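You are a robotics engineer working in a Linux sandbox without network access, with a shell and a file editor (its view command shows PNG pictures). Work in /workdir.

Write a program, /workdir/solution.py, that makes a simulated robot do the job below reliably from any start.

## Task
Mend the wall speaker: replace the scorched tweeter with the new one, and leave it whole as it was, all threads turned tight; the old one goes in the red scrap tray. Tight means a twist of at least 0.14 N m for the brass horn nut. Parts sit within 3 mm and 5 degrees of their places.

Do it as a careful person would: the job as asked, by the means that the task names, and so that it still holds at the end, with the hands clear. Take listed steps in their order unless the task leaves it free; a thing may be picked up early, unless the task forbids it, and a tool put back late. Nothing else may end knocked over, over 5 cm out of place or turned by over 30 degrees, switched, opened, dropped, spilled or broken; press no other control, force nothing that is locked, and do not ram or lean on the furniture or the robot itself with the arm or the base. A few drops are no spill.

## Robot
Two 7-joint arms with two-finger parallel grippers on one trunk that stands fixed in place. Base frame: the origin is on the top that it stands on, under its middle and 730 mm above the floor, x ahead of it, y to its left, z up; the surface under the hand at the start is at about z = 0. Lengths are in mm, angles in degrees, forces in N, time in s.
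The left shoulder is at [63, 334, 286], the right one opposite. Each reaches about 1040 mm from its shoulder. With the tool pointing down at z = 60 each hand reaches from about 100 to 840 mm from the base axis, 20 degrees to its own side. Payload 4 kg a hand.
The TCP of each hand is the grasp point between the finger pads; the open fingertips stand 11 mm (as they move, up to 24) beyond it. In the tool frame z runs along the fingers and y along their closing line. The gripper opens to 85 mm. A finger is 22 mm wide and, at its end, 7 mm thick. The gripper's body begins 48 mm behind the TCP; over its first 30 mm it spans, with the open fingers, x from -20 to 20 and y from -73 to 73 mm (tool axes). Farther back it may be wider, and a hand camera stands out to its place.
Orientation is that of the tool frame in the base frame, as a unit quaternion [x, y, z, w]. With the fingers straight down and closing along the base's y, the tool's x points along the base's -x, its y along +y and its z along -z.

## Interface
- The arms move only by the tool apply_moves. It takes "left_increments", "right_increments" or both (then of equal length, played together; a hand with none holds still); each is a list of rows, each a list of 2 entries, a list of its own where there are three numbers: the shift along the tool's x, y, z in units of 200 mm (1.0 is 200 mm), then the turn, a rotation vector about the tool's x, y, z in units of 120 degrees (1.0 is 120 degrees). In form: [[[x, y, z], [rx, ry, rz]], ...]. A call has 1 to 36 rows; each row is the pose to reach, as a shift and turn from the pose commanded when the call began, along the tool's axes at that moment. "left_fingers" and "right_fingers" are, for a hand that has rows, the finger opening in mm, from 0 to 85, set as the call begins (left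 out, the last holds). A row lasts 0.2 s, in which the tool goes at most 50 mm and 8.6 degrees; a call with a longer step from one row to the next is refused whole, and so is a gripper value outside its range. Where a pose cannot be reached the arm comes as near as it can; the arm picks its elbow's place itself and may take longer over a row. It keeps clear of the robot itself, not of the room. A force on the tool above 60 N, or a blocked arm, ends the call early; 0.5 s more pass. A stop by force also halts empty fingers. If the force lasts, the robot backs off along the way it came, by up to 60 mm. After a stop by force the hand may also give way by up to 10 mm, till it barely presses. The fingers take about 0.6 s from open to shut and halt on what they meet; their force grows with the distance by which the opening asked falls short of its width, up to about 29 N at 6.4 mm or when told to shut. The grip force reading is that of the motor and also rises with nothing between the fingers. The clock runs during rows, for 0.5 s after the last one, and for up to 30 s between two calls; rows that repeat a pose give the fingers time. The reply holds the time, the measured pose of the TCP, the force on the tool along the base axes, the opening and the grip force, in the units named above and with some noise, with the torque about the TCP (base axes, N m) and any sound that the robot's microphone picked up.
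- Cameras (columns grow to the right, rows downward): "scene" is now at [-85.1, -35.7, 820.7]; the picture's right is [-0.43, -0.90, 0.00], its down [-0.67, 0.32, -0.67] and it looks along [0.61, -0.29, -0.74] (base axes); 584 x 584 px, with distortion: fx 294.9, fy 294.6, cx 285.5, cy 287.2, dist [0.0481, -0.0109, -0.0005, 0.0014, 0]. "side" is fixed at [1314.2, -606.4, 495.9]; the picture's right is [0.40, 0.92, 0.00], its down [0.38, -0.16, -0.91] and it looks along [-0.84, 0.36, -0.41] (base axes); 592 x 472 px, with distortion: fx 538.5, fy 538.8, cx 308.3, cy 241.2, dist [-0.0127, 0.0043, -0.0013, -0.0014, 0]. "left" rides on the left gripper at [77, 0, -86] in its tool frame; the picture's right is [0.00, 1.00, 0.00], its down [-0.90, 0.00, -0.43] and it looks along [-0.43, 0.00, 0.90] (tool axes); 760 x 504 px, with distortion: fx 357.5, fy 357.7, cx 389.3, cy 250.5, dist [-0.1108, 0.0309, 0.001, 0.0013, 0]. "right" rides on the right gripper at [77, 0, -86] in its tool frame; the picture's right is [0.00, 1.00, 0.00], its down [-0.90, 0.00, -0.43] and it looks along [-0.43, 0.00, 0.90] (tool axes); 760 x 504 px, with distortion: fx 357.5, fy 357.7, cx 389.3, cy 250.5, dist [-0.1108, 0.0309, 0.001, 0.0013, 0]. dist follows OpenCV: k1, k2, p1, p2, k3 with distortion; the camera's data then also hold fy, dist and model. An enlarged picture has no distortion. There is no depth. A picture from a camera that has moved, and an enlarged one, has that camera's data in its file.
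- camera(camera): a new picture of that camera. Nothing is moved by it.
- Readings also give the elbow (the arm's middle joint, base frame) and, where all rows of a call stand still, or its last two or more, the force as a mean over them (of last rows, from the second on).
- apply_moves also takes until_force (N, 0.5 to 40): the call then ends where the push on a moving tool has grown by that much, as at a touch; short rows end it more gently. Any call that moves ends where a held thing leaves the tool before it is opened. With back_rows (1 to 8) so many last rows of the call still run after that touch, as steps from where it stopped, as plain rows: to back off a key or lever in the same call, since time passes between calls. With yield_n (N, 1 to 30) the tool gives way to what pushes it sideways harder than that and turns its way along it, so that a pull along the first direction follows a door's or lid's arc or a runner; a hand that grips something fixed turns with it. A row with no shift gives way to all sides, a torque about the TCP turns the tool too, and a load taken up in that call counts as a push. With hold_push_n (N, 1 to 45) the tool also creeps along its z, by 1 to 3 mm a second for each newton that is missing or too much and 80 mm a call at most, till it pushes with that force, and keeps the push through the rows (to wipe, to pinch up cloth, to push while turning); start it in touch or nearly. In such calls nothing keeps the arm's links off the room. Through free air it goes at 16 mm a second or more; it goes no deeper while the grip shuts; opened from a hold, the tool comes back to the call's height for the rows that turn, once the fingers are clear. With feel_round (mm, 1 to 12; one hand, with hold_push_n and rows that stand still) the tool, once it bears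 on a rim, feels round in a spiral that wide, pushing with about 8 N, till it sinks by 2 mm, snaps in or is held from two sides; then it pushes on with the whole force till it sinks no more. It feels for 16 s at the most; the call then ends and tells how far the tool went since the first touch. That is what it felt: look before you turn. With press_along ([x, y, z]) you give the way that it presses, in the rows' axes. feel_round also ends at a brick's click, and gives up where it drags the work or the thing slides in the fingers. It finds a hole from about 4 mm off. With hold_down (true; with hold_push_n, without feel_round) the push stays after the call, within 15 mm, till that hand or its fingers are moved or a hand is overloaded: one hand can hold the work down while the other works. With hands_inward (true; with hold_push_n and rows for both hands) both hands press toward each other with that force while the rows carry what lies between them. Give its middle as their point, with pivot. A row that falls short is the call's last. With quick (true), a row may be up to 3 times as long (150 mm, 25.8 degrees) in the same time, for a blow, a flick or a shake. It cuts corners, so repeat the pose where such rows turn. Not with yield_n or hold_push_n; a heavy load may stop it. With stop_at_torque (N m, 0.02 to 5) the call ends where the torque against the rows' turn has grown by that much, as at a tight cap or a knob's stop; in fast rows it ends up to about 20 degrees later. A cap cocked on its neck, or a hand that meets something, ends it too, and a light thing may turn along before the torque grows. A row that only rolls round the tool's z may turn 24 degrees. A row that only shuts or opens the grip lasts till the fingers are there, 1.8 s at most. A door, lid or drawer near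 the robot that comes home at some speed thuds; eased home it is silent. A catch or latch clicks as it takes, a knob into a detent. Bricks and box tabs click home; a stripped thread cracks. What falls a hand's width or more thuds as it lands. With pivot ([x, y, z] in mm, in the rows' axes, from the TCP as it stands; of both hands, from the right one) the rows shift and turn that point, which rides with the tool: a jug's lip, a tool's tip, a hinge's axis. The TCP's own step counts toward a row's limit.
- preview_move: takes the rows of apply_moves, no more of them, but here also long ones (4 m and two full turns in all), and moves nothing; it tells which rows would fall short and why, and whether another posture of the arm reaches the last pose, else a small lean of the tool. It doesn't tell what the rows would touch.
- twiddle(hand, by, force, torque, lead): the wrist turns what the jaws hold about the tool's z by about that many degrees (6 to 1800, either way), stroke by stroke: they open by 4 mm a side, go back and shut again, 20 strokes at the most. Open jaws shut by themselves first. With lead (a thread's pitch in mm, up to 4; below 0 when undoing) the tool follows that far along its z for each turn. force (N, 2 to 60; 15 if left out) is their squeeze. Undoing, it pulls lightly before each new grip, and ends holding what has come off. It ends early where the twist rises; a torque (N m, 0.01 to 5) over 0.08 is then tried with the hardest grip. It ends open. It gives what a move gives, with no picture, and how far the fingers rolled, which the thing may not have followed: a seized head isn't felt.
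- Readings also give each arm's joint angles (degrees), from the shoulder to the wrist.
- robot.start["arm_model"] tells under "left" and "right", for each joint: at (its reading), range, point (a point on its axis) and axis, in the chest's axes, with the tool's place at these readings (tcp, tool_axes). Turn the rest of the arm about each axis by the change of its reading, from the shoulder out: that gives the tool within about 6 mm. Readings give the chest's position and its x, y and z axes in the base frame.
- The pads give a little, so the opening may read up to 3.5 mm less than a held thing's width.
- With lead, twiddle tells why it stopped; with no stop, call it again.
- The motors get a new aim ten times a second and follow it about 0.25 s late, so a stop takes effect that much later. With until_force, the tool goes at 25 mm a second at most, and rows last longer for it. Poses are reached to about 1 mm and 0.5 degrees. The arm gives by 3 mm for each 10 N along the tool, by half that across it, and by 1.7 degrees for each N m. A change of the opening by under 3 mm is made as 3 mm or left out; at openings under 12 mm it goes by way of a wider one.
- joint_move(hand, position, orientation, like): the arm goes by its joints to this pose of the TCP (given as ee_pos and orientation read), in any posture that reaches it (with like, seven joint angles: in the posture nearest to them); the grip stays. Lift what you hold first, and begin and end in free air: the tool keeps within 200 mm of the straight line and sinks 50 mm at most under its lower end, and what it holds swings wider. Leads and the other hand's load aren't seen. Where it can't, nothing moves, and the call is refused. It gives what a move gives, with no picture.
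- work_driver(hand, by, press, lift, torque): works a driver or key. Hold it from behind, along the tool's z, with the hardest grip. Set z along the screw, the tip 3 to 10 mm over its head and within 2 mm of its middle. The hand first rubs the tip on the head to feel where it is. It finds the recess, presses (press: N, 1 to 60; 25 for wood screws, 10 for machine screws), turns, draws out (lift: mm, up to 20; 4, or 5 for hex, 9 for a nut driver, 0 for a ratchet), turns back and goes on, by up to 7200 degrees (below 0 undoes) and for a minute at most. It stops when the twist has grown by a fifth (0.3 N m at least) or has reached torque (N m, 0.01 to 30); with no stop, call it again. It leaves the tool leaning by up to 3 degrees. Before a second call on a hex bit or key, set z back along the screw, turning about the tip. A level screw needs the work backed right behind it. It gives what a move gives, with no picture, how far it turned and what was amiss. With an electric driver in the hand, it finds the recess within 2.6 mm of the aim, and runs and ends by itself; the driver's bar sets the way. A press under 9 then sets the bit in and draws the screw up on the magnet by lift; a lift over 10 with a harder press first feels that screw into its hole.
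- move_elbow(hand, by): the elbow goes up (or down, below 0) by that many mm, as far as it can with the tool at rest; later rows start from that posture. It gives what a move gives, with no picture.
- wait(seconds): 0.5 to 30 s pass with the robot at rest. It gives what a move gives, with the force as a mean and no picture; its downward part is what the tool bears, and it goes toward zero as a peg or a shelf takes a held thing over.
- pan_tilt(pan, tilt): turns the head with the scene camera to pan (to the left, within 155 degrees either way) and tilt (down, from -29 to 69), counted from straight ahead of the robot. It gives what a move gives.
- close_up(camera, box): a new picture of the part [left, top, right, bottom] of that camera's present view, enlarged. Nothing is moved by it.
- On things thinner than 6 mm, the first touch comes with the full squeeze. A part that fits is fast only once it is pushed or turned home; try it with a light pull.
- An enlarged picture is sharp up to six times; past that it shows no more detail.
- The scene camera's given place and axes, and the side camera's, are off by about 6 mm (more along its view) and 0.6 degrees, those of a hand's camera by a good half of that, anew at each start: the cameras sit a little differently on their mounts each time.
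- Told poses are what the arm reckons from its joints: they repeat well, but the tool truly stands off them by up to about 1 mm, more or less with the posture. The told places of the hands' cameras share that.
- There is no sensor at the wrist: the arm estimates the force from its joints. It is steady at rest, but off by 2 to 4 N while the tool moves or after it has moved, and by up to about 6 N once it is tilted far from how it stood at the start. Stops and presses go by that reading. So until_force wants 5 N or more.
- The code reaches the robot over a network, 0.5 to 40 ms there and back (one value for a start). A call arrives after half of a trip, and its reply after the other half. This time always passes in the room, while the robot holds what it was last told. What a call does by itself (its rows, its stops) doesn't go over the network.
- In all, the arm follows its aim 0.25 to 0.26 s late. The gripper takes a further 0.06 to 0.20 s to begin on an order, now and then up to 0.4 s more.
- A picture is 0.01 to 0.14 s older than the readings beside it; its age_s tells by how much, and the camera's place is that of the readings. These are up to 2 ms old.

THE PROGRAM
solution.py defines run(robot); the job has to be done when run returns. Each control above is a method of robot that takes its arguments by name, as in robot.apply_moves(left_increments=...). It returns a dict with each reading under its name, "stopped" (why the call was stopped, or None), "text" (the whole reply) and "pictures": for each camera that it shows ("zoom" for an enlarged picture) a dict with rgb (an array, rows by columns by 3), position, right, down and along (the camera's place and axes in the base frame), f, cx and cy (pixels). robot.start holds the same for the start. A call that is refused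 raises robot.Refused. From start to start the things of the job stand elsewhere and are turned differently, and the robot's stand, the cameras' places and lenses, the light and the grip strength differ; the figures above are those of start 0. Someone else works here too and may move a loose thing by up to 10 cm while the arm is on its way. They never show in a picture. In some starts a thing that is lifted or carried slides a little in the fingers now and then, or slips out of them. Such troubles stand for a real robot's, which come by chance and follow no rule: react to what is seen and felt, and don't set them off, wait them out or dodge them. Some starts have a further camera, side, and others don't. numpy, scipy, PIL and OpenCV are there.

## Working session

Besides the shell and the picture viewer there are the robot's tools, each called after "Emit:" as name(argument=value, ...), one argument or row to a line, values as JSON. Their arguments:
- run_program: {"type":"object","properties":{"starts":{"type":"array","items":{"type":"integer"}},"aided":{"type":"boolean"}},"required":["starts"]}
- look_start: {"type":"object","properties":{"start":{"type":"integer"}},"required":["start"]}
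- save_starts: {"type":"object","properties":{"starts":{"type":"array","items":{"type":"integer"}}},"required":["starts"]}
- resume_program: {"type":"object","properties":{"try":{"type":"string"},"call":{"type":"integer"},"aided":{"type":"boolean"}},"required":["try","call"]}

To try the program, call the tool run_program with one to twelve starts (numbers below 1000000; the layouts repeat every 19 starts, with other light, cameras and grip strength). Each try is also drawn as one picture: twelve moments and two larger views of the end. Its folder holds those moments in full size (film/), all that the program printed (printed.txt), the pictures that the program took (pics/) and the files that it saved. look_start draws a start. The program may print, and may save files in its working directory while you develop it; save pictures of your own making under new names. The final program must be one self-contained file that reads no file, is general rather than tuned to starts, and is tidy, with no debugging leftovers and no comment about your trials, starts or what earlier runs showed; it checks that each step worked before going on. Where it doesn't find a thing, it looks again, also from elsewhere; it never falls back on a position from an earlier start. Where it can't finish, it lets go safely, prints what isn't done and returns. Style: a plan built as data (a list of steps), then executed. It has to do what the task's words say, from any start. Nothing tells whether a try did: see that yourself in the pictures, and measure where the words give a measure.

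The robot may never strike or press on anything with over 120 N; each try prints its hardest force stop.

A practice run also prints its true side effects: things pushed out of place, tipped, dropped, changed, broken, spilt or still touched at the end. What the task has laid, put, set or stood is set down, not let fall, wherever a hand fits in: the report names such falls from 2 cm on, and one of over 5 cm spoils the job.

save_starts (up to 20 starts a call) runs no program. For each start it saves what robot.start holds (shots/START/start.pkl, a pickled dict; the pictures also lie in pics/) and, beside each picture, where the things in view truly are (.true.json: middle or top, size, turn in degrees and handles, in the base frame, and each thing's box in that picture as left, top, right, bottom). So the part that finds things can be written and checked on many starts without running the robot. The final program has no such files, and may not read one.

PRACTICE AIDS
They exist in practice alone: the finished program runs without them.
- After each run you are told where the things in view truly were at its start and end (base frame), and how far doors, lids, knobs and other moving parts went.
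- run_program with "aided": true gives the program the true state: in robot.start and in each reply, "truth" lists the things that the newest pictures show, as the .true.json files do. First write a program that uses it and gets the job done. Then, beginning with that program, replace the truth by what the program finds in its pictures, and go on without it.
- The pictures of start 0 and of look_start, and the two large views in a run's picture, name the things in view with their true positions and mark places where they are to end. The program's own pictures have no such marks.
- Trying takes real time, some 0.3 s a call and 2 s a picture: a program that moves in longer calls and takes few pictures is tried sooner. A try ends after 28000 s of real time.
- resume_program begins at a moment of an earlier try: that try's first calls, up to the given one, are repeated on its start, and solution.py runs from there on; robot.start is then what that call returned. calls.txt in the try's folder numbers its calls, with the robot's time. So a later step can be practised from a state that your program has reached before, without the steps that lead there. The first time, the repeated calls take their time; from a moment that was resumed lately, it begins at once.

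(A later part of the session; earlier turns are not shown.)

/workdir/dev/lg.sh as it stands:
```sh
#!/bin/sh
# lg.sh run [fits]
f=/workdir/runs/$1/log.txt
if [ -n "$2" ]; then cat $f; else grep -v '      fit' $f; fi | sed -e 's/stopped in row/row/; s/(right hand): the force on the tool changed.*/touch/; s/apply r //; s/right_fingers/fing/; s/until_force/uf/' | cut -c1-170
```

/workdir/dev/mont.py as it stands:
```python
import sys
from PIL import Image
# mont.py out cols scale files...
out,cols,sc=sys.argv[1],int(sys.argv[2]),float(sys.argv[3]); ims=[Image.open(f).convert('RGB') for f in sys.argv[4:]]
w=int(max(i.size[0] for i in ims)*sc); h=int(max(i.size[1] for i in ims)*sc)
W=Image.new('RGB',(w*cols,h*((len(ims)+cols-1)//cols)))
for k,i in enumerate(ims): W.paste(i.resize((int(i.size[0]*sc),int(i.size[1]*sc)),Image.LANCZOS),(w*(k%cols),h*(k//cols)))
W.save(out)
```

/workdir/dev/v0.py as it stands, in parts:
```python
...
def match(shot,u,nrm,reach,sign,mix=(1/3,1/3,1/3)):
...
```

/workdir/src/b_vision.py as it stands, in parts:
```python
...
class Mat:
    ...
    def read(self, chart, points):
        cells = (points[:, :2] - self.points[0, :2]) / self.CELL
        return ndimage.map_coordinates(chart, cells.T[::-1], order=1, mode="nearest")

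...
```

```bash
cd /workdir; echo S1; dev/lg.sh 019_start1 f| sed -n '/step 3/,$p' | sed -n 12,75p | cut -c1-150; echo S3; dev/lg.sh 019_start3 | head -16; echo S4; dev/lg.sh 019_start4 | sed -n '/close_on/,$p' | head -14
```

```text
S1
  c48 PIC 15 zoom 1.0
      fit speaker p15 [-0.1 0.1 10.0 y-0.0 t0.0 0.0] d [-0.13  0.1   0.  ] [ 0.    0.   -0.02] sup 1.00 213 free 110001
  c49 t122 [0.1 0.1 165.7 y-89.8 t0.0 0.3] o69.6 F [0.0, 1.1, 0.0] q3 0 q7 52   
  c50 t124 [0.2 0.2 135.8 y-89.8 t0.0 0.3] o69.6 F [1.1, 0.0, -0.5] q3 0 q7 52 {'uf': 6}  
  c51 PIC 16 zoom 1.0
      fit speaker p16 [0.1 0.5 10.0 y0.0 t0.0 0.0] d [0.14 0.47 0.  ] [0.   0.   0.02] sup 1.00 166 free 110001
> close_on guard
  c52 t126 [-0.1 -0.3 136.2 y-89.8 t-0.0 0.1] o53.9 F [0.5, 0.3, 0.1] q3 0 q7 52 {'fing': 0.0}  heard: pop
> note_grip
  c53 PIC 17 zoom 1.0
      fit guard p17 [-0.3 0.2 61.0 y0.1 t-0.0 0.0] d [-0.33  0.19 -0.  ] [-0.    0.    0.06] sup 0.50 62 free 110001
      fit guard p17 [-0.3 2.4 61.9 y0.1 t-0.1 1.9] d [-0.25  2.5   0.76] [2.01 0.   0.21] sup 0.83 90 free 111101
     grip [-0.23 -0.2  75.23] lean 0.1 seen [-2.73  0.04 74.46]
  c54 t128 [-0.2 -0.1 153.1 y-89.8 t-0.0 0.1] o53.9 F [-0.6, -0.9, -1.4] q3 0 q7 52 {'uf': 8}  
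> free_spot guard
      [302.2 -93.3 10.0 y0.0 t0.0 0.0]
> put
  c55 t134 [0.2 -0.2 220.4 y-89.8 t-0.0 0.1] o53.9 F [0.9, -0.5, -1.1] q3 0 q7 52   
  c56 t138 [302.0 -93.8 220.6 y-89.8 t0.0 0.3] o53.9 F [1.5, -0.8, -0.9] q3 -5 q7 16   
  c57 t140 [301.9 -93.5 106.8 y-89.8 t-0.3 0.0] o42.0 F [0.8, 0.4, 0.1] q3 -5 q7 14  STOP row 8 (right hand): the held thing left the tool; the comman
!  put Trouble('the part has slipped from the fingers')
!  lay_aside Trouble('the part has slipped from the fingers')
> recover
  c58 t141 [302.6 -93.3 166.6 y-89.8 t-0.1 0.1] o0.0 F [-0.8, 0.3, -0.2] q3 -6 q7 15   
  c59 PIC 18 zoom 1.0
=== step 3 call 59
> lay_aside guard
> free_spot guard
      [108.8 49.8 10.0 y0.0 t0.0 0.0]
> put
  c60 t152 [108.6 49.8 129.4 y-89.8 t-0.1 -0.1] o0.0 F [-0.5, -0.6, -1.4] q3 -4 q7 46   
  c61 t154 [108.9 49.8 107.1 y-89.8 t-0.1 0.1] o0.0 F [-0.2, 0.0, 0.2] q3 -4 q7 46   
> check_grip
  c62 PIC 19 zoom 1.0
      fit guard p19 [108.8 52.4 32.5 y0.1 t-0.1 2.0] d [0. 0. 0.] [ 0. -0. -0.] sup 0.00 0 free 111101
      fit guard p19 [108.8 52.4 25.5 y0.1 t-0.1 2.0] d [ 0.  0. -0.] [ 0. -0. -0.] sup 0.00 0 free 111101
      fit guard p19 [108.8 52.4 18.5 y0.1 t-0.1 2.0] d [ 0.  0. -0.] [ 0. -0. -0.] sup 0.00 0 free 111101
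      fit guard p19 [108.7 67.6 34.7 y0.1 t-0.1 14.0] d [0. 0. 0.] [-0.  0. -0.] sup 0.00 0 free 111101
      fit guard p19 [108.7 67.6 27.7 y0.1 t-0.1 14.0] d [0. 0. 0.] [-0.  0. -0.] sup 0.00 0 free 111101
      fit guard p19 [108.7 67.6 20.7 y0.1 t-0.1 14.0] d [0. 0. 0.] [-0.  0. -0.] sup 0.00 0 free 111101
      fit guard p19 [109.0 53.9 57.1 y0.1 t-0.0 -0.1] d [ 0.22 12.36 26.07] [ 9.88 -0.   -0.08] sup 0.30 27 free 111101
      fit guard p19 [108.8 37.2 26.6 y0.1 t-0.1 -10.0] d [0. 0. 0.] [ 0.  0. -0.] sup 0.00 0 free 111101
      fit guard p19 [108.8 37.2 19.6 y0.1 t-0.1 -10.0] d [0. 0. 0.] [ 0.  0. -0.] sup 0.00 0 free 111101
      fit guard p19 [108.7 88.6 43.6 y0.1 t-0.1 32.0] d [ 0.  0. -0.] [ 0. -0. -0.] sup 0.00 0 free 111101
      fit guard p19 [108.7 88.6 36.6 y0.1 t-0.1 32.0] d [-0.  0. -0.] [ 0. -0. -0.] sup 0.00 0 free 111101
      fit guard p19 [108.7 88.6 29.6 y0.1 t-0.1 32.0] d [ 0.  0. -0.] [ 0. -0. -0.] sup 0.00 0 free 111101
      fit guard p19 [109.0 62.5 57.3 y0.0 t-0.0 0.0] d [ 0.29 33.76 36.32] [28.01 -0.   -0.11] sup 0.27 23 free 111101
      fit guard p19 [108.8 19.7 32.2 y0.1 t-0.0 -26.5] d [-0.04  4.41  0.31] [ 1.48  0.   -0.08] sup 0.03 3 free 111101
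      fit guard p19 [108.9 13.6 29.4 y0.2 t-0.1 -30.3] d [ 0.02 -2.89  1.19] [-2.31  0.    0.05] sup 0.02 2 free 111101
!  check_grip Trouble('the guard is not seen clearly in the fingers')
!  put Trouble('the guard is not seen clearly in the fingers')
!  lay_aside Trouble('the guard is not seen clearly in the fingers')
> recover
  c63 t158 [108.9 50.2 167.5 y-89.8 t-0.1 0.1] o0.0 F [0.5, 0.3, -0.7] q3 -4 q7 47   
  c64 PIC 20 zoom 1.0
S3
=== step 0 call 0
> clear_the_way
  c1 t3 [482.5 -520.1 366.9 y178.5 t0.6 -1.0] o85.1 F [0.3, 0.6, 0.3] q3 47 q7 -142 {'yield_n': 3}  
  c2 t4 [482.7 -519.6 409.9 y177.1 t1.4 -2.1] o85.1 F [1.2, 0.8, -0.6] q3 48 q7 -144   
  c3 t18 apply l [429.6 230.6 365.7 y180.0 t0.0 0.0] o85.1 F [-0.1, -0.3, 2.6] q3 11 q7 167 {'uf': 15}  
=== step 1 call 3
> survey
  c4 t26 joint r [611.8 -269.9 389.8 y6.1 t-0.0 0.2] o85.1 F [1.0, -0.1, 0.4] q3 1 q7 0   
  c5 t27 [611.7 -270.1 389.9 y6.1 t-0.0 0.2] o85.1 F [0.9, 0.0, 0.4] q3 1 q7 0 {'fing': 85.0}  
  c6 PIC 1 zoom 1.0
  c7 t32 [-179.3 46.8 339.9 y71.2 t0.2 0.1] o85.1 F [0.4, 1.0, 1.1] q3 0 q7 34   
!  survey Trouble('the hand did not arrive: out of reach')
> recover
  c8 t33 [-179.2 47.0 339.1 y71.2 t0.2 0.1] o85.1 F [0.7, 1.4, 0.8] q3 0 q7 34   
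  c9 PIC 2 zoom 1.0
=== step 1 call 9
S4
> close_on new tweeter
  c28 t75 [-279.8 -86.2 43.2 y-150.1 t25.0 -0.2] o51.5 F [1.9, -1.1, 0.9] q3 11 q7 4 {'fing': 0.0}  
> note_grip
  c29 PIC 10 zoom 1.5
     grip [-9.4   0.18 32.18] lean 25.0 seen [-9.75  0.18 32.13]
  c30 t80 [-279.9 -85.7 55.9 y-150.1 t25.0 -0.2] o50.4 F [1.0, -0.8, 3.4] q3 11 q7 3 {'uf': 8}  
> free_spot new tweeter
      [73.6 -143.9 10.0 y-90.0 t0.0 0.0]
> put
  c31 t89 [-279.0 -85.3 138.1 y-150.2 t25.0 -0.0] o0.0 F [0.8, -1.9, 1.5] q3 11 q7 2  STOP row 5 (right hand): the held thing left the tool; the commanded pose is now the
!  put Trouble('the part has slipped from the fingers')
!  lay_aside Trouble('the part has slipped from the fingers')
!  bring_near Trouble('the part has slipped from the fingers')
> recover
```

```bash
cd /workdir && for s in 1 4 5 6 7 8 10 11 12 13; do echo -n "S$s: "; python - <<E
import re
L=open('runs/019_start$s/log.txt').read().split('\n'); last=None; out=[]
for l in L:
    if l.startswith('> close_on'): last=None; out.append('|'+l.split()[-1][:2])
    m=re.match(r'\s+grip \[(.*?)\] lean (\S+)',l)
    if m:
        v=[float(x) for x in m.group(1).split()]+[float(m.group(2))]
        if last and v!=last: out.append('dx%.1f dz%.1f t%.1f'%(v[0]-last[0],v[2]-last[2],v[3]-last[3]))
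        last=v
print(*out)
E
done; dev/lg.sh 019_start5 f | sed -n '/> insert/,/=== step/p' | head -34 | cut -c1-160;  dev/lg.sh 019_start11 | grep -B6 -A3 "come away" | head -12
```

```text
S1: |tw |gu
S4: |tw
S5: |tw |gu |gu |gu |gu
S6: |tw |gu |gu |gu dx3.3 dz2.8 t2.1 |gu
S7: |tw |gu |gu |gu |gu
S8: |tw dx-1.4 dz4.5 t0.2 |gu |gu |gu |gu
S10: |tw |gu |gu |gu |gu
S11: |tw dx-2.4 dz-0.1 t4.3 |gu |gu dx1.2 dz0.7 t0.6 |gu |gu dx1.4 dz0.7 t0.8
S12: |tw |gu dx0.2 dz2.7 t-0.1 |gu dx1.4 dz-1.4 t1.0 dx-1.5 dz-1.6 t-1.0 dx1.6 dz1.5 t1.1 |gu dx-1.6 dz1.8 t1.2 |gu dx1.5 dz-1.6 t0.2
S13: |tw |gu dx2.0 dz1.6 t1.5 |gu |gu dx2.4 dz2.1 t1.8 |gu
> insert guard
  c76 t140 [307.1 -97.6 220.3 y-89.7 t0.0 0.0] o53.6 F [-0.2, -0.1, 0.0] q3 -6 q7 15   
  c77 t144 [0.4 -1.1 220.4 y-89.8 t0.1 0.1] o53.6 F [-0.3, 0.8, 0.0] q3 -3 q7 51   
  c78 t146 [0.5 -0.7 166.8 y-89.8 t0.2 0.2] o53.6 F [-0.5, -0.1, 0.8] q3 -3 q7 51   
  c79 PIC 23 zoom 1.0
      fit speaker p23 [0.0 -0.1 10.0 y0.0 t0.0 0.0] d [ 0.04 -0.13  0.  ] [0.   0.   0.02] sup 1.00 185 free 110001
> check_grip
  c80 PIC 24 zoom 1.0
      fit guard p24 [0.0 -0.8 91.6 y0.0 t-0.2 -0.2] d [ 0.03 -0.09  0.02] [-0.03  0.   -0.02] sup 0.96 99 free 111101
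     grip [-0.36  0.17 74.63] lean 0.1 seen [-0.37 -0.01 75.23]
  c81 t148 [0.5 -0.7 149.5 y-89.9 t0.1 0.1] o53.6 F [-0.3, 0.5, 1.5] q3 -3 q7 51   
  c82 t149 [0.4 -0.8 149.7 y-89.9 t0.2 0.2] o53.6 F [-0.3, 0.4, 1.4] q3 -3 q7 51   
  c83 t150 [0.4 -0.8 149.7 y-89.9 t0.2 0.2] o53.6 F [-0.3, 0.5, 1.2] q3 -3 q7 51   
  c84 t151 [0.4 -0.8 149.7 y-89.9 t0.2 0.2] o53.6 F [-0.3, 0.5, 1.3] q3 -3 q7 51   
  c85 t153 [-0.0 0.0 137.1 y-89.9 t0.1 0.1] o53.6 F [0.0, 0.8, 2.3] q3 -3 q7 51 {'uf': 5} STOP row 8 touch
  c86 t154 [-0.0 0.0 137.1 y-89.9 t0.1 0.1] o53.6 F [-0.4, 0.4, 2.3] q3 -3 q7 51 {'uf': 5} STOP row 3 touch
> release
  c87 t156 [-0.0 0.0 137.0 y-89.9 t0.1 0.1] o68.8 F [-0.2, 0.3, 1.9] q3 -3 q7 51 {'fing': 68.0}  
  c88 t157 [-0.0 -0.7 167.3 y-89.9 t0.2 0.2] o68.8 F [-0.4, 1.2, -0.2] q3 -3 q7 51   
  c89 t158 [0.2 -0.2 211.9 y-89.9 t0.1 0.1] o68.8 F [-0.1, -0.1, 0.1] q3 -3 q7 51   
> check_seated guard
  c90 PIC 25 zoom 1.0
      fit speaker p25 [0.1 -0.0 10.0 y-0.0 t0.0 0.0] d [ 0.07 -0.04  0.  ] [ 0.    0.   -0.04] sup 1.00 232 free 110001
      fit guard p25 [-0.4 -0.3 61.9 y0.1 t-0.1 -0.3] d [-0.4  -0.35  0.89] [-0.28  0.14  0.1 ] sup 0.98 158 free 111111
=== step 3 call 90
> insert guard
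  c128 t211 [305.9 -99.8 220.2 y-89.8 t0.1 -0.1] o53.6 F [-1.3, 0.6, -1.0] q3 -9 q7 14   
  c129 t215 [-0.4 -0.2 218.6 y-90.3 t0.1 -0.1] o53.6 F [-0.6, 1.8, 0.5] q3 -5 q7 50   
  c130 t217 [-0.1 -0.5 166.2 y-90.3 t0.0 -0.1] o53.6 F [-0.8, -0.1, 1.1] q3 -5 q7 50   
  c131 PIC 36 zoom 1.0
      fit speaker p36 [0.2 -0.2 10.0 y0.0 t0.0 0.0] d [ 0.24 -0.19  0.  ] [0.   0.   0.02] sup 1.00 183 free 110001
> check_grip
  c132 PIC 37 zoom 1.0
      fit guard p37 [0.1 0.6 91.0 y-0.3 t-0.0 -0.1] d [ 0.04 -0.08  0.03] [-0.03 -0.   -0.03] sup 0.95 98 free 111101
  c53 t125 [0.4 0.2 136.1 y-90.0 t-0.1 0.1] o54.0 F [0.3, 0.7, 0.4] q3 0 q7 55 {'fing': 0.0}  heard: pop
> note_grip
  c54 PIC 16 zoom 1.0
     grip [-0.05 -0.53 75.02] lean 0.2 seen [-0.19 -0.42 75.45]
  c55 t126 [0.1 -0.0 136.2 y-90.0 t-0.1 0.2] o54.0 F [1.8, 0.5, 0.7] q3 0 q7 55 {'uf': 8} STOP row 3 touch
  c56 t127 [0.1 -0.0 136.2 y-90.0 t-0.1 0.2] o54.0 F [1.6, 0.7, 0.6] q3 0 q7 55 {'uf': 8} STOP row 4 touch
!  lay_aside Trouble('the guard does not come away')
> recover
  c57 t129 [0.1 0.5 196.7 y-90.0 t-0.0 -0.3] o54.0 F [0.4, 0.5, -1.0] q3 0 q7 56   heard: pop
  c58 PIC 17 zoom 1.0
```

```bash
cd /workdir && dev/lg.sh 019_start3 f | grep "fit" | head -5 | cut -c1-150;  dev/lg.sh 019_start9 f | grep "fit" | head -8 | cut -c1-150; python dev/ov.py 019_start3 1 && cp pics/ov.png pics/a.png && python dev/ov.py 019_start9 1 && cp pics/ov.png pics/b.png; python dev/ov.py 019_start4 12 x && cp pics/ov.png pics/c.png; python dev/ov.py 019_start1 17 && cp pics/ov.png pics/d.png; python dev/mont.py pics/ov.png 2 1 pics/a.png pics/b.png pics/c.png pics/d.png
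```

```text
      fit speaker p1 [616.4 -411.4 12.3 y134.8 t0.0 0.0] d [-1.07  6.7   2.26] [0.   0.   2.79] sup 0.98 196 free 111001
      fit speaker p1 [412.5 201.1 11.6 y-45.2 t0.0 0.0] d [-5.76 10.34  1.61] [0.   0.   2.78] sup 0.18 7 free 111001
      fit speaker p1 [445.9 131.3 94.6 y139.0 t0.0 0.0] d [-90.76  23.76  84.65] [  0.     0.   -17.04] sup 0.15 25 free 111001
      fit speaker p1 [307.6 295.0 7.4 y134.7 t0.0 0.0] d [12.8  -0.65 -2.59] [ 0.    0.   -3.29] sup 0.01 1 free 111001
      fit speaker p1 [785.5 -581.5 12.5 y-45.2 t0.0 0.0] d [-0.19  6.62  2.45] [0.  0.  2.8] sup 0.96 136 free 111001
      fit speaker p1 [-153.6 -802.2 10.0 y-84.0 t0.0 0.0] d [0. 0. 0.] [0. 0. 0.] sup 0.00 0 free 111001
      fit speaker p1 [-138.2 -291.3 35.2 y-91.3 t0.0 0.0] d [ 1.11 11.43 25.25] [ 0.    0.   -1.26] sup 0.05 9 free 111001
      fit speaker p1 [-190.1 -147.6 -26.3 y83.6 t0.0 0.0] d [ 22.64  40.51 -36.34] [ 0.    0.   -6.39] sup 0.08 13 free 111001
      fit speaker p1 [-49.6 -762.2 10.0 y6.0 t0.0 0.0] d [0. 0. 0.] [ 0.  0. -0.] sup 0.00 0 free 111001
      fit speaker p1 [338.6 -496.3 16.9 y-115.8 t0.0 0.0] d [1.81 1.04 6.85] [ 0.    0.   -1.84] sup 0.07 14 free 111001
      fit speaker p1 [-185.6 -778.2 10.0 y-174.0 t0.0 0.0] d [0. 0. 0.] [ 0.  0. -0.] sup 0.00 0 free 111001
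      fit speaker p2 [469.2 -558.7 10.9 y-44.9 t0.0 0.0] d [  1.41 -11.8    0.91] [ 0.    0.   -2.91] sup 0.14 23 free 111001
      fit speaker p2 [294.9 -713.9 47.6 y-56.4 t0.0 0.0] d [-35.65  25.86  37.58] [  0.     0.   -14.37] sup 0.21 33 free 111001
```

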